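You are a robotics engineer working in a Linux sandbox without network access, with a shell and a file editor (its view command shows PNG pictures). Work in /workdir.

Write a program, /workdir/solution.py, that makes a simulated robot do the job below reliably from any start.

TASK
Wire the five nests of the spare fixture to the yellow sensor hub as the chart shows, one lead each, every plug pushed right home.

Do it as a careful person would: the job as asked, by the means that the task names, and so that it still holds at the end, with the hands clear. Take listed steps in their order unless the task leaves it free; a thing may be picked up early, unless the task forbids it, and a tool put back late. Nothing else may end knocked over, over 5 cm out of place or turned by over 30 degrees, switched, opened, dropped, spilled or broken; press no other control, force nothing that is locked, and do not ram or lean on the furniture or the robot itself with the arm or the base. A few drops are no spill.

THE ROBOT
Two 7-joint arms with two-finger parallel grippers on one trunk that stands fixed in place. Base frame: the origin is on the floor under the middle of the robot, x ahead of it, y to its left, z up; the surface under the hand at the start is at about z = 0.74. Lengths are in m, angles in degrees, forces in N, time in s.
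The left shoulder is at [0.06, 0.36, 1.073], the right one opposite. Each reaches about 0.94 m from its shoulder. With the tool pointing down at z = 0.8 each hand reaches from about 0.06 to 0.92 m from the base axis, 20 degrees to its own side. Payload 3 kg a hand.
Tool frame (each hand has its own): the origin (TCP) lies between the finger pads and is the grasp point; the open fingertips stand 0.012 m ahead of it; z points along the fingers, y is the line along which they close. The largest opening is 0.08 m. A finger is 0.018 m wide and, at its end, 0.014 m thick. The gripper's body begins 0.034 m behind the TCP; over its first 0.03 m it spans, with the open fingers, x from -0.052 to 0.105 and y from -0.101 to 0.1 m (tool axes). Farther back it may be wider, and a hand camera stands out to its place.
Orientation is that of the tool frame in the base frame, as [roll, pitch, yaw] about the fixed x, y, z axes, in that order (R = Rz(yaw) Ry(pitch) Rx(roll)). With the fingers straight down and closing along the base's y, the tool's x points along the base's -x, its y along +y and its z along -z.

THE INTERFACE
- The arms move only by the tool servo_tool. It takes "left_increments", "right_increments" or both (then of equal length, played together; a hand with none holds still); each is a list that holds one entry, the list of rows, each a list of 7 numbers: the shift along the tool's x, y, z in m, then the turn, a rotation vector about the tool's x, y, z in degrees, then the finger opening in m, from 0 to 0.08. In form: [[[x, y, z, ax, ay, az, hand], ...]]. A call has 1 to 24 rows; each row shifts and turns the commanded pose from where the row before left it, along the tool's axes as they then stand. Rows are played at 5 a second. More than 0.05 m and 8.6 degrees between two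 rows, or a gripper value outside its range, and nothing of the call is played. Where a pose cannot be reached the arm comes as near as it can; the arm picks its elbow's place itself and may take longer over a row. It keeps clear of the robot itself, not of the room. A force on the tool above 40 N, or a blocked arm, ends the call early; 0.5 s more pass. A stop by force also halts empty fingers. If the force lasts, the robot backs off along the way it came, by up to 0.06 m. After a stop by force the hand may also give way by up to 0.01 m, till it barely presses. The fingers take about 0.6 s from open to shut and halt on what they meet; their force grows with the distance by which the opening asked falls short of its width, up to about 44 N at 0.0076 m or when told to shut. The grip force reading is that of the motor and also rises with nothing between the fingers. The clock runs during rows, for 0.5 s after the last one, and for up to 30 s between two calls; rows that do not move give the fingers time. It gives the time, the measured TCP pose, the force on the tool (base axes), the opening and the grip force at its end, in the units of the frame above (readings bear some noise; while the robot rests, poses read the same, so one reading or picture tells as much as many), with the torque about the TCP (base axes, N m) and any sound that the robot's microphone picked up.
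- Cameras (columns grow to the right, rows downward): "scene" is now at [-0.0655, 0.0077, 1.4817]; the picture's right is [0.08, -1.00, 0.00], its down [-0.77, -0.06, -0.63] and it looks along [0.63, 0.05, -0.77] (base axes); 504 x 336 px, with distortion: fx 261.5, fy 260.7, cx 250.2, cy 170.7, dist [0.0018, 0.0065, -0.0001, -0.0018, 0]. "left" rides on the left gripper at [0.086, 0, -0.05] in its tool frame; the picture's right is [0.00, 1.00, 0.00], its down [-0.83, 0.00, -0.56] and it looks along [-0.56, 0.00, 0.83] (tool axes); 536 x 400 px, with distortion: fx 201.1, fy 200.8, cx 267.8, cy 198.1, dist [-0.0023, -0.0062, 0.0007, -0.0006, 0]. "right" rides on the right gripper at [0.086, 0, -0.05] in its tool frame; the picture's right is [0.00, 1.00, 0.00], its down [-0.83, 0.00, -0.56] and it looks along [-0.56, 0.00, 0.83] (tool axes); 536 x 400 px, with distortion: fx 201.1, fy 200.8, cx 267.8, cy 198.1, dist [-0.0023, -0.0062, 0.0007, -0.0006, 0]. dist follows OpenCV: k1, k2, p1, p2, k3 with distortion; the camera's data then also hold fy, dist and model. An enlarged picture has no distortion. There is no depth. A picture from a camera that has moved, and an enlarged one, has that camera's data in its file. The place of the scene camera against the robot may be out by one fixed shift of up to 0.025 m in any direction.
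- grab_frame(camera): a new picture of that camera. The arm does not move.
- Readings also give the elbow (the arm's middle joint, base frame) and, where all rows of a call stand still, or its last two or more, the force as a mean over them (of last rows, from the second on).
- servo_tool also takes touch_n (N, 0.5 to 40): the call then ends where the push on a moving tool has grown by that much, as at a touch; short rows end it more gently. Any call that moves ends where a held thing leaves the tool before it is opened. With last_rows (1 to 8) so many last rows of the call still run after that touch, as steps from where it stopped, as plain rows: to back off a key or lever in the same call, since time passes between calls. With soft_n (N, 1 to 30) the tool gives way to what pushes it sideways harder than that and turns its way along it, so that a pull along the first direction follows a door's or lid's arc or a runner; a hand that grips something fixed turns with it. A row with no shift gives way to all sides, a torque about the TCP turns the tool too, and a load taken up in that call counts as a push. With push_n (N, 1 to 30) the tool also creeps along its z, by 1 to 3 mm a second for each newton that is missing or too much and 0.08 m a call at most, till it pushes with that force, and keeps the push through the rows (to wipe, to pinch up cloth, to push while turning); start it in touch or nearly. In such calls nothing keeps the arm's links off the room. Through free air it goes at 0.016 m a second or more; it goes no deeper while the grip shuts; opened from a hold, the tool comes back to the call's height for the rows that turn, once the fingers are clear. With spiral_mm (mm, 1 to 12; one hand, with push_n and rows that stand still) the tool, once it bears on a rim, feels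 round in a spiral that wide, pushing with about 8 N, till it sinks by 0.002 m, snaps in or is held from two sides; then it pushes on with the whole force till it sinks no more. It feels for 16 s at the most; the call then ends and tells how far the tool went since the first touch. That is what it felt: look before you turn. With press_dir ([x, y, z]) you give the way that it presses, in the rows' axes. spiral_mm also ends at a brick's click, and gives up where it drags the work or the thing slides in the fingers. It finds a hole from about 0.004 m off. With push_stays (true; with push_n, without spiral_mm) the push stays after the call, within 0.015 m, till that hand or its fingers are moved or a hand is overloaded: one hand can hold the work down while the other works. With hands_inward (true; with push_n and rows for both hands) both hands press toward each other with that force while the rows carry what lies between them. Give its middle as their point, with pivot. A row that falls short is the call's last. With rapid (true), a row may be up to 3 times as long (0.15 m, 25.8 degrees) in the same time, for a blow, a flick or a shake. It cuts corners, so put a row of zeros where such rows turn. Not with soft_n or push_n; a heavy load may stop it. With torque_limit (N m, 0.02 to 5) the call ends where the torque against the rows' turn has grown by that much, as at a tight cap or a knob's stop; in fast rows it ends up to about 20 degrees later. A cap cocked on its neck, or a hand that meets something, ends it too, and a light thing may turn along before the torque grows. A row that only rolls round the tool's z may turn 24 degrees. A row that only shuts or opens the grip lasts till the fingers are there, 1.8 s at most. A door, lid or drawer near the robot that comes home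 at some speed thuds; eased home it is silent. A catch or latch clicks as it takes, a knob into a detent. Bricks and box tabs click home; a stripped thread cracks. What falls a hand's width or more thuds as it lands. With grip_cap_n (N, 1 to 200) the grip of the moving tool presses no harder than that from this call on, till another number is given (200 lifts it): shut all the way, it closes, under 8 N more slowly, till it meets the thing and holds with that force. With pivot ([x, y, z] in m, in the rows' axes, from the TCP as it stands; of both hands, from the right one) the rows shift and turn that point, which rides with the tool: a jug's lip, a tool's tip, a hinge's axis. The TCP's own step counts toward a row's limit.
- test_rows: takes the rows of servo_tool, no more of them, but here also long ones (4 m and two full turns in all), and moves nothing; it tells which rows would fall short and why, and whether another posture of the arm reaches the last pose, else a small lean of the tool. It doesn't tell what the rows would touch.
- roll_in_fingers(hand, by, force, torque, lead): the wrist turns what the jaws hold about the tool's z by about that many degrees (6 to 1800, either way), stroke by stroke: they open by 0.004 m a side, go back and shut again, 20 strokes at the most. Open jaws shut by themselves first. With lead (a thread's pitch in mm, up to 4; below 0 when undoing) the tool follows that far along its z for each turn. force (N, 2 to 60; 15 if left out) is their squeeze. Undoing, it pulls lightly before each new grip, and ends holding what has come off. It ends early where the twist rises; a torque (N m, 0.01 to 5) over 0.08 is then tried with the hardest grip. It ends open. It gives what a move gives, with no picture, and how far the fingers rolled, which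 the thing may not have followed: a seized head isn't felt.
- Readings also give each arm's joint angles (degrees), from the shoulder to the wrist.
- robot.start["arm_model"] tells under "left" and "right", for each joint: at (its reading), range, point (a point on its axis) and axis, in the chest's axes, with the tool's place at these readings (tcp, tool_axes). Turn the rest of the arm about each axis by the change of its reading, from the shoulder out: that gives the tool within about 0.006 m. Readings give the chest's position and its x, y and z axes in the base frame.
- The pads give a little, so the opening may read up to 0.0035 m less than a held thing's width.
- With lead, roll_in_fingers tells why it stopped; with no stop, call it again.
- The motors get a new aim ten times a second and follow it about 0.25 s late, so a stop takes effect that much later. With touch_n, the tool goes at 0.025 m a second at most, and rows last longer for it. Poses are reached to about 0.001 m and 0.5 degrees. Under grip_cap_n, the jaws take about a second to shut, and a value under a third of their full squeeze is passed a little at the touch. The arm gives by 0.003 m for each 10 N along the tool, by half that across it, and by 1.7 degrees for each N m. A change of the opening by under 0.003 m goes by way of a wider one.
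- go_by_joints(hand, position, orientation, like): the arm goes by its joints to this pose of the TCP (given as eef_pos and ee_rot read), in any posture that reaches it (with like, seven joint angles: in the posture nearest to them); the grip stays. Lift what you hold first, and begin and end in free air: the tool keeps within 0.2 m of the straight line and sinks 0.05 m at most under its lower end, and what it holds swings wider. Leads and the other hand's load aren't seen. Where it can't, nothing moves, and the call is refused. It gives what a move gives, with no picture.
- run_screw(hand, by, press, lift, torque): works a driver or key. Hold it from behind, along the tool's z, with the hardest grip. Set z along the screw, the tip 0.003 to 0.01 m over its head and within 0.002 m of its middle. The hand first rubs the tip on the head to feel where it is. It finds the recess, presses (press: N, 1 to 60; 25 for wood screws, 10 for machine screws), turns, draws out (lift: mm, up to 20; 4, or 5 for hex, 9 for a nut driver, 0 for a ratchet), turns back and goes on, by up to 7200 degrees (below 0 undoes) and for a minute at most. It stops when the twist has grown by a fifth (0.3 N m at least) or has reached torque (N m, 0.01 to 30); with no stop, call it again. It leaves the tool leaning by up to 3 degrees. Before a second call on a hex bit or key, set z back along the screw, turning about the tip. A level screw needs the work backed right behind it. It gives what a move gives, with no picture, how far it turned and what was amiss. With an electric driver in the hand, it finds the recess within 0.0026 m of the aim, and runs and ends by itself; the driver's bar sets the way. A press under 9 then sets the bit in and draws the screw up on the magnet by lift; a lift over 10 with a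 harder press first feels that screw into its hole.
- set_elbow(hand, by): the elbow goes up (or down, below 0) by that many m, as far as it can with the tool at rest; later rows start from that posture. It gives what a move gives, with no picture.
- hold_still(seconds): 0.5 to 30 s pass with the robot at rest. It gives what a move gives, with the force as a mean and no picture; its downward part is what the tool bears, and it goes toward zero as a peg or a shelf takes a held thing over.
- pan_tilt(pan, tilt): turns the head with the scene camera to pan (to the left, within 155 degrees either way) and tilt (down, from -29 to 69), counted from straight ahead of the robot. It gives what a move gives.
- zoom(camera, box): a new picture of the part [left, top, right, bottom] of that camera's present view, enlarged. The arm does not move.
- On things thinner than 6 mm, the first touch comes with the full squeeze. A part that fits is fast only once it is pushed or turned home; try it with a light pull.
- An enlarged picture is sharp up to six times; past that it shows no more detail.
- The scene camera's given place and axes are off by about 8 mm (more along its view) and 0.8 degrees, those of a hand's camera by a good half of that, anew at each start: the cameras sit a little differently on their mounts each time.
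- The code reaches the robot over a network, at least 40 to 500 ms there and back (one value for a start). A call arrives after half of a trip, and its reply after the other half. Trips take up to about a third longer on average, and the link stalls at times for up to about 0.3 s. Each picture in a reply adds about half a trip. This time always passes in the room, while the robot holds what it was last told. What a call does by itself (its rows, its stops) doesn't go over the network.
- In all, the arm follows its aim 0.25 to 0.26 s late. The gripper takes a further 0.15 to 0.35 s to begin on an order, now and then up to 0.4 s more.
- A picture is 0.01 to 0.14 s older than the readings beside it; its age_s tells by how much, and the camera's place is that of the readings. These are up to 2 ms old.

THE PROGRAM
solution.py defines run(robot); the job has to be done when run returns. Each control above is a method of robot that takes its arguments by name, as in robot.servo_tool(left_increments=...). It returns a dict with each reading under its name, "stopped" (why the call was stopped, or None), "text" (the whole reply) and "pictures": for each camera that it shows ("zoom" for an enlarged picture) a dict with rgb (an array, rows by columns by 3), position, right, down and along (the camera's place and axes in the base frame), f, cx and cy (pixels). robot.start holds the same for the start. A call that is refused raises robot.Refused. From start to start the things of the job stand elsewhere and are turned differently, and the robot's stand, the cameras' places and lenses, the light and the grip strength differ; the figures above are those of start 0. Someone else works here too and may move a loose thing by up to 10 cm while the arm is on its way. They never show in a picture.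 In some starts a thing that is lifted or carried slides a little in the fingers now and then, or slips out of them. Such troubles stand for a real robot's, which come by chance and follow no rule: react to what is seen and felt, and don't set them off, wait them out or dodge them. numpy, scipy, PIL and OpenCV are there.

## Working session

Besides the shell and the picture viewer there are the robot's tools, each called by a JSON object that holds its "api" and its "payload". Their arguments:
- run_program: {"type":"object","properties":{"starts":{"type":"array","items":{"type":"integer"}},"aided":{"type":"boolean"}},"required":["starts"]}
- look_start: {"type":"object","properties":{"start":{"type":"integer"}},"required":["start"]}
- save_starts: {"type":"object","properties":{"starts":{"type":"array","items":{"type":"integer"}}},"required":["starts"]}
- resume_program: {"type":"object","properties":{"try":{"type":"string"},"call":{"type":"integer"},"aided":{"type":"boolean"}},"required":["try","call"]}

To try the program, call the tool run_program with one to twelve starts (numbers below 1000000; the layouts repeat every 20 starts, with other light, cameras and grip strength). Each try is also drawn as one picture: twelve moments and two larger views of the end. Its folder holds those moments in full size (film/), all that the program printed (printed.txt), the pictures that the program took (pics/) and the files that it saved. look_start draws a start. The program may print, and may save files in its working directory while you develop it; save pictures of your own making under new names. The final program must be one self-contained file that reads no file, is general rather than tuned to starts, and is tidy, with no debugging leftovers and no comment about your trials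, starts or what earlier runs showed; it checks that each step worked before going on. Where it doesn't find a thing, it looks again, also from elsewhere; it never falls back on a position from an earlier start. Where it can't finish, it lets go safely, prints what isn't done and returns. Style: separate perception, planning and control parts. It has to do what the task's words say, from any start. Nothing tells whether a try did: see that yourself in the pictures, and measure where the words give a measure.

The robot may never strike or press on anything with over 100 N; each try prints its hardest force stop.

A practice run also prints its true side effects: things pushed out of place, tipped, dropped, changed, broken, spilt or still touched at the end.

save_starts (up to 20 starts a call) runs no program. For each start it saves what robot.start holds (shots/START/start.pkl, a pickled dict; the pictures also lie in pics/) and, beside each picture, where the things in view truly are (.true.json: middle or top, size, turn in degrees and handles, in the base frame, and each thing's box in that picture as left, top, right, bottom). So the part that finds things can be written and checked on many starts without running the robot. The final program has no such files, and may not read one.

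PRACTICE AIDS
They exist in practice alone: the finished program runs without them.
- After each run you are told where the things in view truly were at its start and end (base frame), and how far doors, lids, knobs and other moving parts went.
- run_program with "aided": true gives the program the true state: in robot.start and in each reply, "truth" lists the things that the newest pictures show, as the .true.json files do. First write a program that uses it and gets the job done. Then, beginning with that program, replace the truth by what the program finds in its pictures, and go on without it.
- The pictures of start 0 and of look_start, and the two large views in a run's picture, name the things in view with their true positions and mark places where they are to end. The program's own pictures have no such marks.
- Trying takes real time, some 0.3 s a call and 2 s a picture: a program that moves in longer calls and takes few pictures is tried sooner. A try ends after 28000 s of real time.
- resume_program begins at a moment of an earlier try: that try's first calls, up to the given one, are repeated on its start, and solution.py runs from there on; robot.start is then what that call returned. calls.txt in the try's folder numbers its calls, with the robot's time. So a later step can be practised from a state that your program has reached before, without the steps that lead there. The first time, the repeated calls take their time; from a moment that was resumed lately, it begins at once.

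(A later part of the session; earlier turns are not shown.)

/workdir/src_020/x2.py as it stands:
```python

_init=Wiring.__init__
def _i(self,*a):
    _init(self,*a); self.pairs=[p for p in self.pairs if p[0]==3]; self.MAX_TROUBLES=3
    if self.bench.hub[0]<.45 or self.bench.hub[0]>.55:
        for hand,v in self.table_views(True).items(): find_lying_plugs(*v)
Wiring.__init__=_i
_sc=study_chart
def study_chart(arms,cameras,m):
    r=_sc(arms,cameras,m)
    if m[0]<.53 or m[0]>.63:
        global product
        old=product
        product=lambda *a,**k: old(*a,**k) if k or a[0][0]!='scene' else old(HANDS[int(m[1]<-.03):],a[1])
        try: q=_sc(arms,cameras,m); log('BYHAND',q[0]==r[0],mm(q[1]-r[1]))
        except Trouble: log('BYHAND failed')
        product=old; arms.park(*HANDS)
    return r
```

```bash
cd /workdir && cat src/4_job.py
```

```text
# ----------------------------------------------------------------------------------- the job

def survey(arms, cameras):
    """Find the sockets and read the chart. Gives the bench and the pairs of sockets to join."""
    arms.park(*HANDS)
    hub = find_hub(cameras.frame("scene"))
    for pan, tilt in ((0, 50), (15, 55), (-15, 45)):
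        if hub is None:
            cameras.turn_head(pan, tilt)
            hub = find_hub(cameras.frame("scene"))
    if hub is None:
        raise Trouble("the hub is not to be seen")
    sockets = measure_sockets(arms, cameras, hub)
    forward = unit(np.cross(sockets[0] - sockets[4], UP))
    cameras.errors["scene"][:3] = cameras.whole("scene").axes @ ((sockets[7] - 0.009 * forward - hub) * [1, 1, 0])
    lines, foot = study_chart(arms, cameras, sockets[2])
    return Bench(sockets, foot), [(nest, 5 + socket) for nest, socket in lines]


def measure_sockets(arms, cameras, hub):
    sightings = []
    for spare in (0, 1, 2):
        for hand in HANDS:
            for pose in survey_poses(hand, hub, spare):
                arms.attempt({hand: pose})
                arms.rest(0.7)
                view = cameras.frame(hand)
                sightings.append((hand, view, find_rings(view, hub + [0.06, 0, 0])))
            arms.park(hand)
        found = locate_sockets(sightings, hub)
        if found:
            cameras.errors.update(found[1])
            return found[0]
    raise Trouble("the sockets are not to be seen")


def study_chart(arms, cameras, middle_nest):
    """The chart's lines, and the two ends of its lower edge."""
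    for camera, shift in product(("scene", *HANDS), (0, 0.12, -0.12)):
        middle = middle_nest + [0.27, shift, 0.1]
        if camera in HANDS:
            arms.park(OTHER[camera])
            arms.attempt({camera: looking_pose(middle, 0, 20, 0.45)})
            arms.rest()
        view = cameras.around(camera, middle, (0.05, 0.26, 0.13)).upright()
        flat = chart_homography(view.rgb)
        if flat is None:
            continue
        corners = chart_corners(flat) - [view.picture["cx"], view.picture["cy"]]
        rays = corners / view.picture["f"] @ view.axes[:2] + view.axes[2]
        view = cameras.zoom(camera, view.eye + rays, 1.05).upright()
        flat = chart_homography(view.rgb)
        lines = None if flat is None else read_chart(view.rgb, flat)
        if lines:
            return lines, view.on_table(chart_corners(flat)[:2])
    raise Trouble("the chart cannot be read")


class Wiring:
    """Wires one pair of sockets after another, choosing each step from what the hands hold."""

    MAX_TROUBLES, MAX_CATCHES = 20, 3

    def __init__(self, arms, cameras, bench, pairs):
        self.arms, self.cameras, self.bench = arms, cameras, bench
        self.pairs = wiring_order(bench, pairs)
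        self.filled, self.raised = set(), set()
        self.grips = {}
        self.missed = []
        self.sockets = self.station = None
        self.troubles = self.catches = self.pops = 0

    def unfinished(self):
        return [ends for ends in self.pairs if not self.filled.issuperset(ends)]

    def holders(self):
        """The hands that hold something. `grips` keeps those whose plug lies fit for a socket."""
        self.arms.rest()
        holders = [hand for hand in HANDS if self.arms.holds(hand)]
        self.grips = {hand: grip for hand, grip in self.grips.items()
                      if hand in holders and self.arms.gap(hand) > 0.012}
        return holders

    def wire_all(self):
        while self.unfinished():
            self.join(max(self.unfinished(), key=lambda ends: len(self.filled.intersection(ends))))
            if self.arms.count("pop") > self.pops or not self.unfinished():
                self.inspect()

    def join(self, ends):
        self.sockets = share_sockets(self.bench, ends)
        while not self.filled.issuperset(ends):
            try:
                self.next_step()
            except (Trouble, self.arms.robot.Refused) as trouble:
                print(f"{names(ends)}: {trouble}")
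                self.troubles += 1
                if self.troubles >= self.MAX_TROUBLES:
                    raise Trouble("too many steps have failed") from trouble

    def next_step(self):
        holders = self.holders()
        loose = [hand for hand in HANDS if self.sockets[hand] not in self.filled]
        raised = [hand for hand in HANDS if self.sockets[hand] in self.raised]
        if raised:
            self.unplug(raised[0])
        elif len(loose) == 1 and loose[0] in self.grips:
            self.plug_in(loose[0])
        elif len(loose) == 1:
            self.unplug(OTHER[loose[0]])
        elif not holders:
            self.pick()
        elif len(holders) == 1 and self.catches >= self.MAX_CATCHES:
            self.lay_down(holders[0])
        elif len(holders) == 1:
            self.hold_up(holders[0])
            self.catch(OTHER[holders[0]])
        elif len(self.grips) < 2:
            self.hand_over(min(HANDS, key=lambda hand: hand in self.grips))
        else:
            hand = min(HANDS, key=self.sockets.get)
            self.carry(hand)
            self.plug_in(hand)

    def inspect(self):
        """Look at the seated plugs, and strike out those that are no longer right home."""
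        doubtful, faults = set(self.filled), {}
        self.pops = self.arms.count("pop")
        for hand, pose in inspection_poses(self.bench):
            if not doubtful:
                break
            self.arms.attempt({hand: pose})
            self.arms.rest()
            for socket in sorted(doubtful):
                mouth = self.bench.sockets[socket]
                state = socket_state(self.cameras.around(hand, mouth + 0.02 * UP, (0.02, 0.02, 0.03)), mouth)
                if state == "home":
                    doubtful.remove(socket)
                elif state:
                    faults[socket] = state
            self.arms.park(hand)
        self.filled -= doubtful.intersection(faults)
        self.raised |= {socket for socket in doubtful if faults.get(socket) == "raised"}

    def let_go(self):
        """Put down whatever the hands still hold."""
        holders = self.holders()
        if len(holders) == 2:
            self.hand_over(holders.pop())
        for hand in holders:
            if self.filled.isdisjoint(self.sockets.values()):
                self.lay_down(hand)
            else:
                self.put_down(hand, Pose(self.bench.hub + [-0.07, 0, 0.03], self.arms.pose[hand].yaw))

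    # Taking a lead from the table

    def table_views(self, by_hand):
        """For each hand, a view of the table on its side and the part of it to search."""
        views = {}
        for hand in HANDS:
            inner = self.bench.hub[1] + 0.12 * SIDE[hand]
            middle = np.array([self.bench.hub[0] + 0.11, (inner + 0.62 * SIDE[hand]) / 2, TABLE_Z])
            reach = (0.24, abs(middle[1] - inner))
            if by_hand:
                self.arms.attempt({hand: looking_pose(middle, -90 * SIDE[hand], -22, 0.45)})
                self.arms.rest()
            view = self.cameras.around(hand if by_hand else "scene", middle, (0.2, reach[1] - 0.03, 0))
            views[hand] = view, middle, reach
            if by_hand:
                self.arms.park(hand)
        return views

    def misses_at(self, place):
        return sum(np.linalg.norm(place - missed) < 0.03 for missed in self.missed)

    def pick(self):
        """Take a lead by a plug, the one next to the fixture first; else lay one out anew."""
        self.arms.park(*HANDS)
        obstacles, choices, self.catches = self.bench.obstacles(self.filled), [], 0
        for by_hand in (False, True):
            views = self.table_views(by_hand)
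            for hand, (view, middle, reach) in views.items():
                for plug in find_lying_plugs(view, middle, reach):
                    grasp = plan_plug_grasp(hand, plug, obstacles, view.cable_at)
                    misses, distance = self.misses_at(plug.middle), abs(plug.middle[1] - self.bench.hub[1])
                    if grasp and misses < 2:
                        choices.append((0.3 * grasp.cost + 3 * misses + 4 * distance, plug, grasp))
            if choices:
                break
        else:
            return self.lay_out_anew(views, obstacles)
        _, plug, grasp = min(choices, key=lambda choice: choice[0])
        self.missed.append(plug.middle)
        self.station = plan_station(self.bench, grasp.hand)
        self.take_plug(plug, grasp, obstacles)
        self.lift(grasp.hand)
        self.missed.pop()

    def take_plug(self, plug, grasp, obstacles):
        arms, hand = self.arms, grasp.hand
        above = Pose(grasp.pose.at, grasp.pose.yaw)
        arms.move({hand: above.shifted(0.27 * UP)}, opening={hand: 0.08})
        arms.move({hand: above.shifted(0.1 * UP)})
        arms.rest()
        view = self.cameras.around(hand, plug.middle, (0.07, 0.07, 0))
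        seen = find_lying_plugs(view, plug.middle, (0.06, 0.06))
        grasps = [plan_plug_grasp(hand, near, obstacles, view.cable_at) for near in seen]
        grasp = min(filter(None, grasps), key=lambda grasp: grasp.cost, default=None)
        if grasp is None or grasp.cost > 6:
            raise Trouble("from close by, the plug is gone or has no room round it")
        self.close_on_table(grasp)
        gap = arms.gap(hand)
        if not 0.011 < gap < 0.0165:
            arms.grip(hand, grasp.opening)
            raise Trouble(f"the fingers closed to {gap * 1000:.0f} mm, not on a plug")

    def close_on_table(self, grasp):
        """Feel down to the table with the fingertips, then shut them."""
        arms, hand, pose = self.arms, grasp.hand, grasp.pose
        arms.move({hand: pose.shifted(0.06 * UP)}, opening={hand: grasp.opening})
        arms.move({hand: pose.shifted(0.022 * UP)}, 0.1)
        arms.rest()
        arms.attempt({hand: pose.shifted(0.004 * UP)}, 0.025, touch_n=3)
        if arms.pose[hand].at[2] < pose.at[2] + 0.006:
            arms.attempt({hand: pose.shifted(-0.004 * UP)}, 0.012, touch_n=3)
        arms.rest()
        if arms.pose[hand].at[2] > pose.at[2] + 0.0058:
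            raise Trouble("the hand touched something above the table")
        arms.move({hand: arms.pose[hand].shifted(0.0006 * UP)})
        arms.grip(hand, 0)
        arms.rest()

    def lay_out_anew(self, views, obstacles):
        """Pinch a loose cable, lift its lead and lay it down where there is room."""
        arms, places = self.arms, []
        for hand, (view, middle, reach) in views.items():
            grid = plane_grid(middle, reach, 0.004).reshape(-1, 3)
            for place in grid[view.cable_at(grid) & view.shows(grid)]:
                if place[0] < self.bench.hub[0] + 0.25:
                    room = min(clearance(place, obstacles), 0.1)
                    places.append((self.misses_at(place) * 0.1 - room, hand, place))
        if not places:
            raise Trouble("no loose lead is to be seen")
        _, hand, place = min(places, key=lambda choice: choice[0])
        self.missed.append(place)
        views = []
        for yaw, slant in ((-90, -10), (-30, -10), (-150, -10), (-90, -45)):
            arms.attempt({hand: looking_pose(place, yaw * SIDE[hand], slant, 0.33)})
            arms.rest()
            views.append(self.cameras.around(hand, place + 0.03 * UP, (0.08, 0.08, 0.03)))
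        grasps = [plan_cable_grasp(hand, *piece, obstacles) for piece in find_cable(views, place, 0.08)]
        grasp = min(filter(None, grasps), default=None,
                    key=lambda grasp: grasp.cost + 2 * self.misses_at(grasp.pose.at))
        if grasp is None:
            raise Trouble("the cable has no room round it")
        self.missed.append(grasp.pose.at)
        arms.move({hand: grasp.pose.placed([*grasp.pose.at[:2], 1.0])}, opening={hand: grasp.opening})
        self.close_on_table(grasp)
        if not arms.holds(hand):
            raise Trouble("the fingers missed the cable")
        self.lift(hand)
        self.lay_down(hand)

    def lift(self, hand):
        """Raise a lead till it hangs free. One that is caught fast is put back."""
        arms, start = self.arms, self.arms.pose[hand]
        top = Pose([min(start.at[0], 0.6), start.at[1], TABLE_Z + 0.54], start.yaw, 25 * level(0))
        for goal in (start.shifted(0.1 * UP), top):
            if not arms.attempt({hand: goal}, 0.1, touch_n=5):
                if not arms.holds(hand):
                    raise Trouble("the lead has slipped out")
                arms.attempt({hand: start.shifted(0.02 * UP)}, 0.1)
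                arms.grip(hand, 0.03)
                raise Trouble("the lead is caught fast")

    def lay_down(self, hand):
        *way, low = laying_poses(self.bench, hand)
        self.arms.park(OTHER[hand])
        for pose in way:
            self.arms.move({hand: pose}, 0.12)
        self.put_down(hand, low)

    def put_down(self, hand, low):
        """Let go just over the table. The fingers open only as they rise, so that no loop gets behind them."""
        arms = self.arms
        arms.move({hand: low}, 0.12)
        arms.attempt({hand: low.shifted(-0.04 * UP)}, 0.05, touch_n=2.5)
        arms.attempt({hand: low}, 0.04, opening={hand: arms.gap(hand) + 0.012})
        arms.park(hand)

    # Getting both plugs into the fingers at the right slant

    def expected_plug(self, holder):
        side = cable_side(holder, self.bench, self.sockets[holder]) if holder in self.grips else 0
        return hanging_plug(hold_pose(holder, self.station), side)

    def hold_up(self, hand):
        """Let the lead hang from this hand at the station."""
        arms, goal = self.arms, hold_pose(hand, self.station)
        if np.linalg.norm(arms.pose[hand].at - goal.at) > 0.05:
            arms.park(OTHER[hand])
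            if arms.pose[hand].at[2] < TABLE_Z + 0.4:
                self.lift(hand)
            arms.move({hand: goal}, 0.12)

    def steady_plug(self, hand, place):
        """The hanging plug, once it has stopped swinging."""
        plugs = []
        for look in range(14):
            self.arms.rest((0.5, 0.85)[look % 2] if look < 6 else 2 + 0.35 * (look % 2))
            reach = 0.03 if plugs else 0.045
            plug = find_hanging_plug(self.cameras.around(hand, place, (0.015, 0.015, reach + 0.025)), place, reach, 12)
            if plug:
                plugs.append(plug)
                place = np.mean([plug.middle for plug in plugs[-4:]], axis=0)
                if len(plugs) > 2 and np.ptp([plug.middle for plug in plugs[-3:]], axis=0).max() < 0.005:
                    place = np.mean([plug.middle for plug in plugs[-3:]], axis=0)
                    break
            elif look > len(plugs) + 2:
                break
        if len(plugs) < 3:
            raise Trouble("the hanging plug is not to be seen from close by")
        return Plug(place, unit(np.median([plug.axis for plug in plugs[-5:]], axis=0)))

    def catch(self, hand):
        """Take the hanging plug at a slant, and measure how it lies in the fingers."""
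        arms, side = self.arms, cable_side(hand, self.bench, self.sockets[hand])
        expected = self.expected_plug(OTHER[hand])
        self.catches += 1
        for back, up, aside in ((0.12, 0.04, 0.02), (0.16, 0.02, -0.04), (0.16, 0.1, 0.07)):
            arms.move({hand: catch_pose(hand, expected, side, back, up, aside)}, opening={hand: 0.08})
            arms.rest(1)
            rough = find_hanging_plug(self.cameras.frame(hand), expected.middle, 0.09, 2)
            if rough:
                break
        else:
            raise Trouble("no plug hangs at the station")
        arms.move({hand: catch_pose(hand, Plug(rough.middle, -UP), side, 0.07, 0.015, 0.022)}, 0.15)
        plug = self.steady_plug(hand, rough.middle)
        arms.move({hand: catch_pose(hand, plug, side, aside=0.022)}, 0.08)
        arms.move({hand: catch_pose(hand, plug, side)}, 0.03, opening={hand: 0.032})
        arms.grip(hand, 0)
        arms.rest()
        grip = find_held_plug([self.cameras.in_fingers(hand)])
        if not (0.012 < arms.gap(hand) < 0.016 and grip_is_good(grip)):
            arms.grip(hand, 0.08)
            raise Trouble("the caught plug does not lie well in the fingers")
        self.grips[hand], self.catches = grip, 0

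    def hand_over(self, hand):
        """Let go of this hand's plug, so that it hangs from the other hand."""
        arms, holder = self.arms, OTHER[hand]
        arms.move({each: halfway_pose(each, self.station) for each in HANDS})
        arms.move({holder: hold_pose(holder, self.station), hand: release_pose(hand, self.expected_plug(holder))})
        if not arms.holds(holder):
            raise Trouble("the upper plug has slipped out")
        arms.grip(hand, 0.026)
        arms.rest(1.5)
        arms.grip(hand, 0.08)

    # Plugging

    def carry(self, first):
        """Bring the first plug over its socket, and the second to where it waits."""
        arms, second = self.arms, OTHER[first]
        goals = {first: plugging_pose(first, self.grips[first], self.bench, self.sockets[first]).shifted(0.15 * UP),
                 second: waiting_pose(second, self.bench, self.sockets)}
        arms.move({hand: goals[hand].towards(arms.pose[hand], 0.5).placed(
            self.station + [0, 0.13 * SIDE[hand], 0.17]) for hand in HANDS})
        arms.move({hand: Pose.slanted([*goal.at[:2], 1.07], goal.yaw, 10) for hand, goal in goals.items()})
        arms.move(goals)

    def plug_in(self, hand):
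        """Push the held plug home, try it by a light pull and let go of it."""
        arms, socket, grip = self.arms, self.sockets[hand], self.grips[hand]
        for spiral, known in ((4, grip), (6, None), (8, None)):
            views = []
            for height in (0.13, 0.06):
                arms.move({hand: plugging_pose(hand, grip, self.bench, socket).shifted(height * UP)}, 0.15)
                arms.rest()
                views.append(self.cameras.in_fingers(hand))
            grip = find_held_plug(views, known)
            if not (arms.holds(hand) and grip_is_good(grip)):
                break
            if self.push_home(hand, plugging_pose(hand, grip, self.bench, socket), spiral):
                pops = arms.count("pop")
                self.withdraw(hand)
                if arms.count("pop") > pops and arms.holds(OTHER[hand]):
                    raise Trouble("the plug was pulled out again")
                return self.filled.add(socket)
        del self.grips[hand]
        arms.rise(hand, 0.96)
        raise Trouble("the plug does not go home" if grip_is_good(grip) else "the plug has shifted in the fingers")

    def push_home(self, hand, mouth, spiral):
        """Press till the latch snaps. Tells whether the plug is in and withstands a light pull."""
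        arms, snaps = self.arms, self.arms.count("snap")

        def depth():
            return mouth.at[2] - arms.pose[hand].at[2]

        arms.move({hand: mouth.shifted(0.015 * UP)}, 0.06)
        for height in (0.005, 0.003):
            arms.rest()
            arms.attempt({hand: mouth.shifted(height * UP)}, 0.025, touch_n=4)
        arms.press(hand, 22, spiral_mm=spiral)
        if arms.count("snap") == snaps and depth() > 0.003:
            arms.attempt({hand: mouth.shifted(-depth() * UP)}, 0.01, touch_n=8)
            arms.press(hand, 30)
        if depth() < (0.007 if arms.count("snap") > snaps else PIN_LENGTH - 0.0005):
            return False
        if arms.attempt({hand: arms.pose[hand].shifted(0.003 * UP)}, 0.003, touch_n=3.5):
            return False
        arms.press(hand, 18)
        return True

    def withdraw(self, hand):
        """Let go of a seated plug and rise. If a cable holds the hand back, try another way out."""
        arms = self.arms
        arms.grip(hand, 0.028)
        seat = arms.pose[hand]
        clear = seat.shifted(-0.03 * seat.axes[:, 2] - 0.015 * level(seat.yaw))
        if not arms.attempt({hand: clear}, 0.05, touch_n=6):
            arms.rise(hand, seat.at[2] + 0.06, speed=0.05, touch_n=6)
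        for low in exit_poses(clear):
            arms.attempt({hand: low}, 0.05, touch_n=4)
            if arms.rise(hand, 1.05, speed=0.05, touch_n=4):
                break
            arms.attempt({hand: arms.pose[hand].placed(low.at)}, 0.05)
        arms.park(hand)

    def unplug(self, hand):
        """Take a plug out of its socket again, to start afresh with it."""
        arms, other, socket = self.arms, OTHER[hand], self.sockets[hand]
        if arms.holds(other):
            arms.move({other: waiting_pose(other, self.bench, self.sockets)})
        else:
            arms.park(other)
        seat = plugging_pose(hand, USUAL_GRIP, self.bench, socket).shifted(-PIN_LENGTH * UP)
        side = cable_side(hand, self.bench, socket) * seat.axes[:, 1]
        outside = seat.shifted(0.035 * (UP - level(seat.yaw)))
        arms.rise(hand, 1.0)
        arms.move({hand: outside.shifted(0.2 * UP)}, opening={hand: 0.036})
        arms.move({hand: outside.shifted(0.06 * UP)}, 0.15)
        arms.rest()
        for goal in (outside, seat.shifted(0.01 * UP - 0.008 * side), seat):
            arms.move({hand: goal}, 0.05, touch_n=8)
        arms.grip(hand, 0)
        self.raised.discard(socket)
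        if not 0.012 < arms.gap(hand) < 0.0165:
            if not arms.holds(hand):
                self.filled.discard(socket)
            self.withdraw(hand)
            raise Trouble("the fingers did not close on a seated plug")
        self.filled.discard(socket)
        arms.move({hand: seat.shifted(0.03 * UP)}, 0.03)
        arms.rise(hand, 0.96, speed=0.1, touch_n=5)
        grip = find_held_plug([self.cameras.in_fingers(hand)])
        if grip_is_good(grip):
            self.grips[hand] = grip


def names(ends):
    return f"nest {ends[0] + 1} to hub {'ABCDE'[ends[1] - 5]}"


def run(robot):
    arms, wiring = Arms(robot), None
    cameras = Cameras(robot, arms)
    try:
        wiring = Wiring(arms, cameras, *survey(arms, cameras))
        wiring.wire_all()
        print("All five leads are wired.")
    except (Trouble, robot.Refused) as trouble:
        left = ", ".join(map(names, wiring.unfinished())) if wiring else "all five leads"
        print(f"Giving up, as {trouble}. Not done: {left}.")
        with suppress(Trouble, robot.Refused):
            if wiring:
                wiring.let_go()
    arms.park(*HANDS)
```

```bash
cd /workdir && cat src/0_head.py src/2_plan.py
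```

```text
"""Wire the five nests of the spare fixture to the sensor hub, as the chart shows.

Each lead is lifted by one plug, so that the other one hangs straight down. The free hand takes
the hanging plug at a slant that suits the upright sockets; then the hands change places and the
first hand does likewise. The plugs are measured in the fingers, pushed home and tried by a pull.
Lengths are in metres, angles in degrees, forces in newtons.
"""
from contextlib import suppress
from dataclasses import dataclass
from itertools import product

import cv2
import numpy as np
from scipy.ndimage import maximum_filter
from scipy.optimize import least_squares, linear_sum_assignment
from scipy.spatial.transform import Rotation

HANDS = ("left", "right")
SIDE = {"left": 1, "right": -1}
OTHER = {"left": "right", "right": "left"}
UP = np.array([0.0, 0.0, 1.0])
FINGERS_DOWN = np.diag([-1.0, 1.0, -1.0])
SHOULDER = {hand: np.array([0.06, 0.36 * SIDE[hand], 1.073]) for hand in HANDS}
ARM_LENGTH, WRIST_BEHIND, WRIST_ASIDE = 0.719, 0.207, 0.088

TABLE_Z = 0.74
SOCKET_HEIGHT = 0.034
NEST_PITCH, HUB_PITCH = 0.093, 0.054
PLUG_LENGTH, PLUG_RADIUS, PIN_LENGTH = 0.058, 0.007, 0.012


def unit(vectors):
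    vectors = np.asarray(vectors, float)
    return vectors / np.linalg.norm(vectors, axis=-1, keepdims=True)


def level(heading):
    """The horizontal direction at this heading."""
    angle = np.radians(heading)
    return np.stack([np.cos(angle), np.sin(angle), np.zeros_like(angle)], axis=-1)


def heading_of(vector):
    return np.degrees(np.arctan2(vector[1], vector[0]))


def wrapped(angle, near):
    """The same direction as `angle`, within half a turn of `near`."""
    return near + (angle - near + 180) % 360 - 180


class Trouble(Exception):
    """A step did not work."""


# ---------------------------------------------------------------------------------- planning

@dataclass
class Pose:
    """A tool pose: from fingers down it is turned by `yaw`, then the fingers lean along `lean`.

    `lean` is a level vector in degrees. The yaw is not wrapped: it says which way the wrist winds.
    """
    at: np.ndarray
    yaw: float = 0.0
    lean: np.ndarray = (0.0, 0.0, 0.0)

    def __post_init__(self):
        self.at, self.lean = np.array(self.at, float), np.array(self.lean, float)

    @classmethod
    def slanted(cls, at, yaw, slant):
        """Leaning away from the camera, so that a plug gripped at this slant is upright."""
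        return cls(at, yaw, slant * level(yaw))

    @classmethod
    def from_axes(cls, at, axes, near_yaw):
        swing = np.cross(-UP, axes[:, 2])
        swing *= np.arctan2(np.linalg.norm(swing), -axes[2, 2]) / max(np.linalg.norm(swing), 1e-9)
        yaw = heading_of(Rotation.from_rotvec(-swing).apply(-axes[:, 0]))
        return cls(at, wrapped(yaw, near_yaw), np.degrees(np.cross(UP, swing)))

    @property
    def axes(self):
        swing = Rotation.from_rotvec(np.cross(self.lean, UP), degrees=True)
        return (swing * Rotation.from_euler("z", self.yaw, degrees=True)).as_matrix() @ FINGERS_DOWN

    def placed(self, at):
        return Pose(at, self.yaw, self.lean)

    def shifted(self, by):
        return self.placed(self.at + by)

    def towards(self, other, share):
        return Pose(self.at + share * (other.at - self.at), self.yaw + share * (other.yaw - self.yaw),
                    self.lean + share * (other.lean - self.lean))

    def to_base(self, points):
        return self.at + np.asarray(points, float) @ self.axes.T

    def to_tool(self, points):
        return (np.asarray(points, float) - self.at) @ self.axes


@dataclass
class Block:
    """An obstacle that stands on the table: a rectangle in its own level frame, up to `top`."""
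    origin: np.ndarray
    forward: np.ndarray
    along: tuple
    across: tuple
    top: float

    def distances(self, points):
        offsets = points - self.origin
        u, v = offsets @ self.forward, offsets @ np.cross(UP, self.forward)
        return np.max([self.along[0] - u, u - self.along[1], self.across[0] - v, v - self.across[1],
                       points[..., 2] - self.top], axis=0)


@dataclass
class Bench:
    """Where the sockets and the chart are. Sockets 0 to 4 are the nests', 5 to 9 the hub's."""
    sockets: np.ndarray
    chart_foot: np.ndarray

    @property
    def forward(self):
        return unit(np.cross(self.sockets[0] - self.sockets[4], UP))

    @property
    def hub(self):
        return self.sockets[7]

    def fixture(self):
        """Plate, nest bodies, their two walls and the hub, measured from the middle nest's socket."""
        parts = (((-0.024, 0.170), (-0.230, 0.250), 0.011), ((-0.016, 0.166), (-0.204, 0.224), 0.035),
                 ((0.020, 0.064), (-0.204, 0.224), 0.059), ((0.122, 0.168), (-0.204, 0.224), 0.059),
                 ((-0.120, -0.068), (-0.135, 0.155), 0.035), ((-0.110, -0.080), (-0.152, 0.172), 0.008))
        return [Block(self.sockets[2], self.forward, along, across, TABLE_Z + height)
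                for along, across, height in parts]

    def obstacles(self, filled=()):
        left, right = self.chart_foot
        half = np.linalg.norm(left - right) / 2 + 0.015
        chart = Block((left + right) / 2, unit(np.cross(left - right, UP)), (-0.015, 0.18), (-half, half),
                      TABLE_Z + 0.28)
        plugs = [Block(self.sockets[socket], self.forward, (-0.012, 0.012), (-0.012, 0.012), TABLE_Z + 0.12)
                 for socket in filled]
        return self.fixture() + [chart] + plugs


def hand_points(opening):
    """Points on the fingers, the palm and the camera, in the tool's frame."""
    half = 500 * opening
    fingers = [(x, side * (half + y), z) for x in (-9, 0, 9) for side in (-1, 1)
               for y, z in ((0, 12), (7, 12), (14, 12), (15, 0), (20, -12), (27, -24), (34, -34))]
    palm = [(x, y, z) for y in np.linspace(-102, 102, 25) for x, z in ((-26, -50), (-16, -34), (16, -34), (26, -50))]
    camera = [(x, y, z) for y in (-16, 0, 16) for x, z in ((-52, -47), (-30, -47), (74, -61), (93, -47), (112, -72))]
    wrist = [(*(55 * way[:2]), z) for way in level(np.arange(0, 360, 30)) for z in (-110, -200)]
    return np.array(fingers + palm + camera + wrist, float) / 1000


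def clearance(points, obstacles):
    return min(block.distances(points).min() for block in obstacles)


@dataclass
class Grasp:
    cost: float
    hand: str
    pose: Pose
    opening: float


def grasp_on_table(hand, place, heading, tilt, opening):
    """The pose in which the fingertips rest on the table, on both sides of something at `place`."""
    pose = Pose(place, wrapped(heading, -110 * SIDE[hand]), tilt * level(heading + 90))
    lift = TABLE_Z - pose.to_base(hand_points(opening))[:, 2].min()
    return pose.shifted(lift * pose.axes[:, 2] / pose.axes[2, 2])


def plan_plug_grasp(hand, plug, obstacles, cable_at):
    """The cheapest grasp of a lying plug, with its tip toward the camera, or None."""
    grasps = []
    for behind, askew, tilt in product((0.036, 0.028, 0.020), (0, -12, 12, -24, 24), (0, -8, 8, -14, 14)):
        opening = 0.028 - 0.0005 * abs(tilt) + 0.00025 * abs(askew)
        pose = grasp_on_table(hand, plug.at(behind), heading_of(-plug.axis) + askew, tilt, opening)
        room = clearance(pose.to_base(hand_points(opening)), obstacles)
        if room > 0.0025 and pose.to_base([0, 0, 0.012])[2] < TABLE_Z + 0.0065 and within_reach(hand, pose):
            cost = (askew / 24) ** 2 + (tilt / 11) ** 2 + (0.036 - behind) / 0.04 + max(0.008 - room, 0) / 0.003
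            swept = plane_grid(np.array([0, 0, 0.009]), (0.011, opening / 2 + 0.016), 0.002).reshape(-1, 3)
            cost += min(60 * cable_at(pose.to_base(swept)).mean(), 3)
            grasps.append(Grasp(cost, hand, pose, opening))
    return min(grasps, key=lambda grasp: grasp.cost, default=None)


def plan_cable_grasp(hand, place, direction, obstacles):
    """The cheapest pinch of the cable where it runs through `place`, or None."""
    grasps, opening = [], 0.022
    for askew, raised in product((0, 180, -25, 25, 155, 205), (0, 0.002, 0.004)):
        pose = grasp_on_table(hand, place, heading_of(direction) + askew, 0, opening)
        pose = pose.shifted(max(place[2] - 0.007 + raised - TABLE_Z, 0) * UP)
        room = clearance(pose.shifted(0.003 * UP).to_base(hand_points(opening)), obstacles)
        if room > 0.0025 and within_reach(hand, pose):
            cost = abs(wrapped(2 * askew, 0)) / 50 + raised / 0.004 + max(0.012 - room, 0) / 0.005 \
                + (place[2] - TABLE_Z) / 0.02 + 3 * abs(direction[2]) + abs(pose.yaw + 110 * SIDE[hand]) / 180
            grasps.append(Grasp(cost, hand, pose, opening))
    return min(grasps, key=lambda grasp: grasp.cost, default=None)


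def within_reach(hand, pose):
    """Whether the elbow is still a little bent in this pose."""
    x, y, z = pose.to_tool(SHOULDER[hand])
    return np.hypot(np.hypot(x, y) - WRIST_ASIDE, z + WRIST_BEHIND) < ARM_LENGTH - 0.011


def laying_poses(bench, hand):
    """The sloping way along which a hanging lead is laid out on the free table beside the fixture."""
    x, y = bench.hub[0], np.clip(bench.hub[1] + 0.43 * SIDE[hand], -0.54, 0.54)
    return (Pose([min(x + 0.28, 0.76), y, TABLE_Z + 0.6], -90 * SIDE[hand], 45 * level(0)),
            Pose([x + 0.07, y, TABLE_Z + 0.06], -90 * SIDE[hand]),
            Pose([x - 0.04, y, TABLE_Z + 0.06], -90 * SIDE[hand]))


def looking_pose(place, yaw, slant, distance):
    """The pose in which the hand's camera looks at a place from this distance."""
    pose = Pose.slanted(place, yaw, slant)
    return pose.placed(pose.to_base(np.array([0.563, 0, -0.826]) * distance - [0.086, 0, -0.05]))


def park_pose(hand):
    return Pose([0.45, 0.5 * SIDE[hand], 1.1], -90 * SIDE[hand])


def survey_poses(hand, hub, spare):
    """Poses from which a hand's camera sees both rows of sockets; `spare` raises and shifts them."""
    side = SIDE[hand]
    middle = hub + [0.06, 0.04 * spare * side, 0.02 * spare]
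    return [looking_pose(middle + [ahead, aside * side, 0], yaw * side, slant, 0.235) for yaw, slant, ahead, aside
            in ((-60, -15, 0, 0.03), (0, -24, 0, 0), (0, 5, 0.085, 0), (50, -34, 0, 0.03))]


def inspection_poses(bench):
    """Hands and poses from which the seated plugs are seen from the side, over the cables."""
    middle = (bench.hub + bench.sockets[2]) / 2 + 0.02 * UP
    return [(hand, looking_pose(middle + [0, aside * SIDE[hand], 0], yaw * SIDE[hand], 10, 0.32))
            for yaw, aside in ((-20, 0.05), (-55, 0.07)) for hand in HANDS]


def plan_station(bench, hand):
    """Where a lead is handed over: on this hand's side, as far out as the other one reaches."""
    x = min(bench.hub[0] + 0.05, 0.58)
    across = np.sqrt(0.785 ** 2 - (x - SHOULDER[hand][0]) ** 2) - abs(SHOULDER[hand][1])
    return np.array([x, SIDE[hand] * across, 1.01])


def hold_pose(hand, station):
    """The pose, with the camera on top, from which a lead's far plug hangs near the station."""
    ahead = level(-50 * SIDE[hand])
    return Pose(station + 0.04 * ahead + 0.43 * UP, -230 * SIDE[hand], 70 * ahead)


def cable_side(hand, bench, socket):
    """On which side, along the tool's y, the cable is to pass the box that stands out of the palm.

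    It is the side that faces the other hand at the socket; on the far side it would be hooked.
    """
    return SIDE[hand] * (1 if socket_yaw(hand, bench, socket) else -1)


def hanging_plug(hold, side):
    """Where the far plug is expected. `side` is the cable's side, or 0 if picked off the table."""
    if side:
        return Plug(hold.to_base([0, 0.024 * side, -0.095]) - 0.417 * UP, -UP)
    return Plug(hold.to_base([0, 0, -0.013]) - 0.47 * UP, -UP)


def catch_pose(hand, plug, side, back=0.0, up=0.0, aside=0.0):
    """The pose in which the fingers close on a hanging plug at a slant, or one short of it."""
    yaw = -80 * SIDE[hand]
    ahead, across = level(yaw), side * level(yaw + 90)
    slant = np.clip(29 + np.degrees(np.arctan2(plug.axis @ ahead, -plug.axis[2])), 18, 58)
    place = plug.middle - 0.0115 * plug.axis - (back + 0.001) * ahead + up * UP - aside * across
    return Pose(place, yaw, slant * ahead + 12 * across)


def release_pose(hand, plug):
    """The pose in which a plug picked off the table already stands much as it will hang."""
    return Pose.slanted(plug.middle + 0.022 * UP, -80 * SIDE[hand], 72)


def halfway_pose(hand, station):
    """Between holding and catching, and to the hand's own side, so that the two pass each other."""
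    return Pose(station + [0, 0.13 * SIDE[hand], 0.2], -155 * SIDE[hand], 48 * level(-60 * SIDE[hand]))


USUAL_GRIP = Plug(np.array([0.004, 0, 0.011]), unit([0.46, 0, 0.89]))


def slant_of(grip):
    return np.degrees(np.arctan2(grip.axis[0], grip.axis[2]))


def grip_is_good(grip):
    """Whether a plug that lies like this in the tool's frame can be pushed into a socket."""
    if grip is None:
        return False
    across_pads = grip.middle[0] - (grip.middle[2] - 0.003) * grip.axis[0] / grip.axis[2]
    return 14 < slant_of(grip) < 39 and 0.003 < grip.middle[2] < 0.018 and abs(across_pads) < 0.008


def socket_yaw(hand, bench, socket):
    """The hand stays outside the two rows, behind a nest or before the hub, if it reaches that far."""
    behind = Pose.slanted(bench.sockets[socket] + 0.18 * UP, -180 * SIDE[hand], 30)
    return behind.yaw if socket < 5 and within_reach(hand, behind) else 0


def plugging_pose(hand, grip, bench, socket):
    """The pose in which the held plug stands upright with its tip in the socket's mouth."""
    pose = Pose.slanted(bench.sockets[socket], socket_yaw(hand, bench, socket), min(slant_of(grip), 30))
    return pose.placed(pose.to_base(-grip.at(0)))


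def waiting_pose(hand, bench, sockets):
    """Where a hand keeps its plug, with the cable slack, while the other one works at its socket."""
    yaw = socket_yaw(hand, bench, sockets[hand])
    place = [bench.sockets[sockets[hand]][0], bench.sockets[sockets[OTHER[hand]]][1] + 0.21 * SIDE[hand], 0.95]
    return Pose.slanted(place - 0.02 * level(yaw), yaw, 12)


def exit_poses(start):
    """Poses from which to rise off a plug: with the palm's box level or lowered, cables slide off it."""
    place = start.at - 0.02 * level(start.yaw) + 0.035 * UP
    return [Pose.slanted(place, start.yaw + turn, slant) for turn, slant in ((0, 0), (40, -20), (-40, -20), (0, 25))]


def share_sockets(bench, ends):
    """Which hand takes which of two sockets, so that the arms do not cross."""
    return dict(zip(HANDS, sorted(ends, key=lambda socket: -bench.sockets[socket][1])))


def wiring_order(bench, pairs):
    """First the nests that must be reached across the hub, then the others from the middle outward."""
    def rank(ends):
        yaws = [socket_yaw(hand, bench, socket) for hand, socket in share_sockets(bench, ends).items()]
        return any(yaws), abs(ends[0] - 1.9)

    return sorted(pairs, key=rank)
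```

```bash
cd /workdir && cat src/3_ctl.py src/dev.py src/x2.py src/x3.py show.sh
```

```text
# ----------------------------------------------------------------------------------- control

class Arms:
    """Smooth moves of one or both tools, and their readings."""

    MAX_ROWS, ROW_TIME, ROW_TURN = 24, 0.2, 8.2
    FELL_SHORT = "out of reach"
    PARK_JOINTS = np.array([-6, -25, -11, 139, -5, 65, -105])

    def __init__(self, robot):
        self.robot, self.reading = robot, robot.start
        self.opening = dict.fromkeys(HANDS, 0.08)
        self.pose = {hand: self.measured(hand, 0) for hand in HANDS}
        self.sounds, self.last_stop = [], None

    def measured(self, hand, near_yaw):
        axes = Rotation.from_euler("xyz", self.reading[hand + "_ee_rot"], degrees=True).as_matrix()
        return Pose.from_axes(self.reading[hand + "_eef_pos"], axes, near_yaw)

    def gap(self, hand):
        return self.reading[hand + "_finger_gap"]

    def holds(self, hand):
        return self.opening[hand] == 0 and self.gap(hand) > 0.001

    def note(self, reading):
        """Keep a reply. Gives why its call ended early, or None."""
        self.reading = reading
        self.sounds += [line for line in reading["text"].splitlines() if line.startswith("heard")]
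        return reading["stopped"] or (self.FELL_SHORT if self.FELL_SHORT in reading["text"] else None)

    def count(self, sound):
        return sum(line.count(sound) for line in self.sounds)

    def rest(self, seconds=0.5):
        """Wait, then take the measured poses as those that the next rows start from."""
        self.note(self.robot.hold_still(seconds=seconds))
        self.pose = {hand: self.measured(hand, self.pose[hand].yaw) for hand in HANDS}

    def play(self, rows, **options):
        increments = {hand + "_increments": [np.asarray(rows[hand], float).tolist()] for hand in rows}
        return self.note(self.robot.servo_tool(**increments, **options))

    def rows(self, hand, start, goal, shares):
        path = [start.towards(goal, share) for share in shares]
        return np.array([[*a.to_tool(b.at), *Rotation.from_matrix(a.axes.T @ b.axes).as_rotvec(degrees=True),
                          self.opening[hand]] for a, b in zip(path, path[1:])])

    def glide(self, goals, speed, **options):
        """Move toward the goals, easing in and out. Gives why the move ended early, or None."""
        starts, needed = dict(self.pose), 2
        for hand, goal in goals.items():
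            rows = self.rows(hand, starts[hand], goal, np.linspace(0, 1, 13))
            needed = max(needed, 24 * np.linalg.norm(rows[:, :3], axis=1).max() / (speed * self.ROW_TIME),
                         24 * np.linalg.norm(rows[:, 3:6], axis=1).max() / self.ROW_TURN)
        calls = int(np.ceil(needed / self.MAX_ROWS))
        time = np.linspace(0, 1, int(np.ceil(needed / calls)) + 1)
        for call in range(calls):
            shares = (call + time - np.sin(2 * np.pi * time) / (2 * np.pi)) / calls
            stop = self.play({hand: self.rows(hand, starts[hand], goal, shares) for hand, goal in goals.items()},
                             **options)
            for hand, goal in goals.items():
                self.pose[hand] = starts[hand].towards(goal, shares.mean() if stop else shares[-1])
            if stop:
                self.rest()
                return stop
        return None

    def attempt(self, goals, speed=0.24, opening=None, **options):
        """Take the hands to their goals, in up to three goes if an arm lags. Tells whether they got there."""
        self.opening.update(opening or {})
        for _ in range(3):
            self.last_stop = self.glide(goals, speed, **options)
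            if self.last_stop != self.FELL_SHORT:
                break
        return not self.last_stop

    def move(self, goals, *args, **options):
        if not self.attempt(goals, *args, **options):
            raise Trouble(f"a move ended early: {self.last_stop}")

    def grip(self, hand, opening):
        self.opening[hand] = opening
        self.play({hand: [[0, 0, 0, 0, 0, 0, opening]] * 3})

    def press(self, hand, newtons, **options):
        """Push straight down, with the tool otherwise standing still."""
        down = (-UP @ self.pose[hand].axes).tolist()
        self.play({hand: [[0, 0, 0, 0, 0, 0, self.opening[hand]]] * 8}, push_n=newtons, press_dir=down, **options)
        self.rest()

    def rise(self, hand, height, **options):
        pose = self.pose[hand]
        return pose.at[2] > height - 0.005 or self.attempt({hand: pose.placed([*pose.at[:2], height])}, **options)

    def park(self, *hands):
        """Take empty hands up and out to their own sides, and unwind the arms there."""
        for hand in hands:
            self.rise(hand, 1.03)
        self.attempt({hand: park_pose(hand) for hand in hands}, opening=dict.fromkeys(hands, 0.08))
        for hand in hands:
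            if abs(self.reading[hand + "_joint angles"] - self.PARK_JOINTS)[2:].max() > 60:
                goal = park_pose(hand)
                turn = Rotation.from_matrix(goal.axes).as_euler("xyz", degrees=True)
                with suppress(self.robot.Refused):
                    self.note(self.robot.go_by_joints(hand=hand, position=goal.at.tolist(), orientation=turn.tolist(),
                                                      like=self.PARK_JOINTS.tolist()))
                    self.pose[hand] = goal
                    self.rest()


# ---- development wrapper (not part of the solution)
import sys as _sys, pickle as _pickle, traceback as _tb, os as _os, builtins as _bi
def log(*a):
    with open('log.txt','a') as f: _bi.print(*a,file=f)
def print(*a): log('PRINT',*a); _bi.print(*a)
def mm(x): return np.round(np.array(x,float)*1000,1).tolist()
_SPY=None
class Spy:
    def __init__(s,r): s._r=r; s.start=r.start; s.Refused=r.Refused; s.n=0; s.truth=None; s.state=None; s.last=''; _os.makedirs('p',exist_ok=True)
    def __getattr__(s,name):
        def call(**kw):
            f=_sys._getframe(1); tags=[]
            while f and f.f_code.co_name not in('run',): 
                if f.f_code.co_name[0]!='<': tags.append(f.f_code.co_name)
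                f=f.f_back
            tag='/'.join(t for t in tags[::-1] if t not in('play','move','attempt','join','next_step','frame','zoom','around','wire_all','main'))
            try: r=getattr(s._r,name)(**kw)
            except Exception as e: log('REFUSED',name,tag,e); raise
            s.n+=1
            if name in('zoom','grab_frame'):
                p=list(r['pictures'].values())[0]; s.truth=r.get('truth')
                fn=f"p/{s.n:04d}_{tag.replace('/','-')[-40:]}_{kw.get('camera')}"; s.last=fn[2:6]
                cv2.imwrite(fn+'.png',p['rgb'][:,:,::-1])
                _pickle.dump(dict(cam={k:v for k,v in p.items() if k!='rgb'},truth=s.truth,state=s.state),open(fn+'.pkl','wb'))
                return r
            s.state={k:v for k,v in r.items() if k not in('pictures','text','truth')}
            hs=[h for h in HANDS if h+'_increments' in kw or kw.get('hand')==h]
            opt={k:v for k,v in kw.items() if 'increments' not in k and k not in('press_dir','position','orientation','like')}
            if 'time_s' in r and name!='hold_still':
                log(f"#{s.n} t{r['time_s']} {tag} {name if name!='servo_tool' else ''}{opt or ''}",*[f"{h[0].upper()}{len(kw.get(h+'_increments',[[]])[0])} {[int(round(v*1000)) for v in r[h+'_eef_pos']]} F{[round(v) for v in r[h+'_wrist_force']]} g{r[h+'_finger_gap']*1000:.1f} J{[int(v) for v in r[h+'_joint angles']]}".replace(', ',',') for h in hs])
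            for l in r['text'].split('\n'):
                if not l.startswith(('time_s','left_','right_','chest','head pan','left joints','right joints')): log('   TEXT',l.replace('the force on the tool changed by as much as was asked; the commanded pose now lies on the row\'s line, as far along as the tool got','touch'))
            return r
        return call
def true_plugs(): return [t for t in _SPY.truth or [] if t['name']=='sensor plug']
def _err(q):
    T=true_plugs()
    if not T: return ''
    t=min(T,key=lambda t:np.linalg.norm(t['centre']-q.at(.028))); return f"err{mm(q.at(.028)-t['centre'])}"
def _hook(name,after):
    f=globals()[name]
    def g(*a,**k):
        r=f(*a,**k); after(r,*a); return r
    globals()[name]=g
_hook('find_lying_plugs',lambda r,v,around,reach:log(' LYING',_SPY.last,len(r),'of',len([t for t in true_plugs() if (abs(np.array(t['centre'])-around)[:2]<reach).all() and t['centre'][2]<.76]),[f"{[int(x) for x in mm(q.middle[:2])]} h{heading_of(q.axis):.0f} {_err(q)}" for q in r]))
_hook('find_hanging_plug',lambda r,v,around,reach,slack:log(' HANG',_SPY.last,r and f"{mm(r.middle)} {_err(r)} ax{np.round(r.axis[:2],2).tolist()}"+(f" exp{mm(around)}" if slack<5 else ''),'' if r else [(t['centre'],t['tilt']) for t in true_plugs() if np.linalg.norm(t['centre']-around)<.15]))
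def _held(r,views,*a):
    st=_SPY.state; out=''
    h=min(HANDS,key=lambda h:np.linalg.norm(np.array(st[h+'_eef_pos'])-_SPY.eye))
    R=Rotation.from_euler('xyz',st[h+'_ee_rot'],degrees=True).as_matrix(); o=np.array(st[h+'_eef_pos'])
    if true_plugs():
        t=min(true_plugs(),key=lambda t:np.linalg.norm(t['centre']-o)); out=f"true {mm((t['centre']-o)@R)} tilt {t['tilt']}"
    log(' HELD',_SPY.last,h,r and f"{mm(r.at(.028))} slant {slant_of(r):.1f} tilt {np.degrees(np.arccos(-(R@r.axis)[2])):.0f}",out)
_hook('find_held_plug',_held)
def _cal(r,*a):
    log(' CAL',r and (mm(r[0][[2,7]]),{h:(mm(e[:3]),np.degrees(e[3:]).round(2).tolist()) for h,e in r[1].items()}),[len(s[2]) for s in a[0]])
    if r: _pickle.dump(r,open('cal.pkl','wb'))
_hook('locate_sockets',_cal)
_hook('read_chart',lambda r,*a:log(' CHART',_SPY.last,r))
_hook('survey',lambda r,*a:(log(' BENCH',mm(r[0].chart_foot),mm(a[1].errors['scene'][:3])),_pickle.dump((r[0].sockets,r[0].chart_foot,a[1].errors),open('bench.pkl','wb'))))
_zoom=Cameras.zoom
def zoom(self,*a):
    v=_zoom(self,*a); _SPY.eye=v.eye; return v
Cameras.zoom=zoom
main=run
def run(robot):
    global _SPY
    _SPY=Spy(robot)
    try: main(_SPY)
    except Exception: log(_tb.format_exc()); _bi.print(_tb.format_exc()[-300:])
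    log('END',_SPY.state and _SPY.state['time_s'])
_hook('find_cable',lambda r,*a:log(' CABLE',_SPY.last,len(r),mm(a[1]),r and (mm(np.min([x[0] for x in r],0)),mm(np.max([x[0] for x in r],0)))))
_hook('socket_state',lambda r,v,m:log(' HOME',_SPY.last,r,[int(x) for x in mm(m[:2])],[t['centre'][2] for t in true_plugs() if np.linalg.norm((t['centre']-m)[:2])<.01]))

_init=Wiring.__init__; _all=Wiring.wire_all; _push=Wiring.push_home
def _i(self,*a):
    _init(self,*a); self.pairs=self.pairs[:2]; self.MAX_TROUBLES=3
    self.front=not any(socket_yaw(h,self.bench,s) for h,s in share_sockets(self.bench,self.pairs[0]).items())
    self.fake=self.bench.sockets[2][0]<.64 and self.bench.sockets[2][1]<-.06
Wiring.__init__=_i
def _w(self):
    if self.front: return _all(self)
    for k in range(5):
        self.arms.park(*HANDS)
        if self.arms.reading['time_s']>560: break
        try: self.lay_out_anew(self.table_views(False),self.bench.obstacles())
        except Trouble as t: print(t); continue
        self.cameras.frame('scene'); log('AFTER',[t['centre'] for t in _SPY.truth if t['name'].startswith('sensor') and t['centre'][2]>.77])
        for h in HANDS: self.cameras.frame(h); log('AFTER',h,[t['centre'] for t in _SPY.truth if t['name'].startswith('sensor') and t['centre'][2]>.77])
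Wiring.wire_all=_w
def _p(self,hand,mouth,spiral):
    if self.fake and len(self.filled)==(2 if self.bench.sockets[2][1]<-.11 else 3):
        self.fake=False; A=self.arms
        A.move({hand:mouth.shifted(.015*UP)},.06); A.rest(); A.attempt({hand:mouth.shifted(.003*UP)},.025); A.rest(); A.press(hand,9,spiral_mm=4); log('FAKED'); return True
    return _push(self,hand,mouth,spiral)
Wiring.push_home=_p

def run(robot):
    robot.start=robot.hold_still(seconds=.5)
    A=Arms(robot); A.opening={'left':0,'right':.028}; A.pose['right']=A.measured('right',180)
    W=Wiring(A,None,None,[]); W.withdraw('right')
#!/bin/bash
# show.sh RUN FROM TO : compact log between two call numbers
awk -v a=$2 -v b=$3 '/^#/{n=substr($1,2)+0} n>=a&&n<=b' runs/$1/log.txt | sed -e 's/; the commanded pose is now the measured one//' -e "s/'//g" | cut -c1-${4:-190}
```

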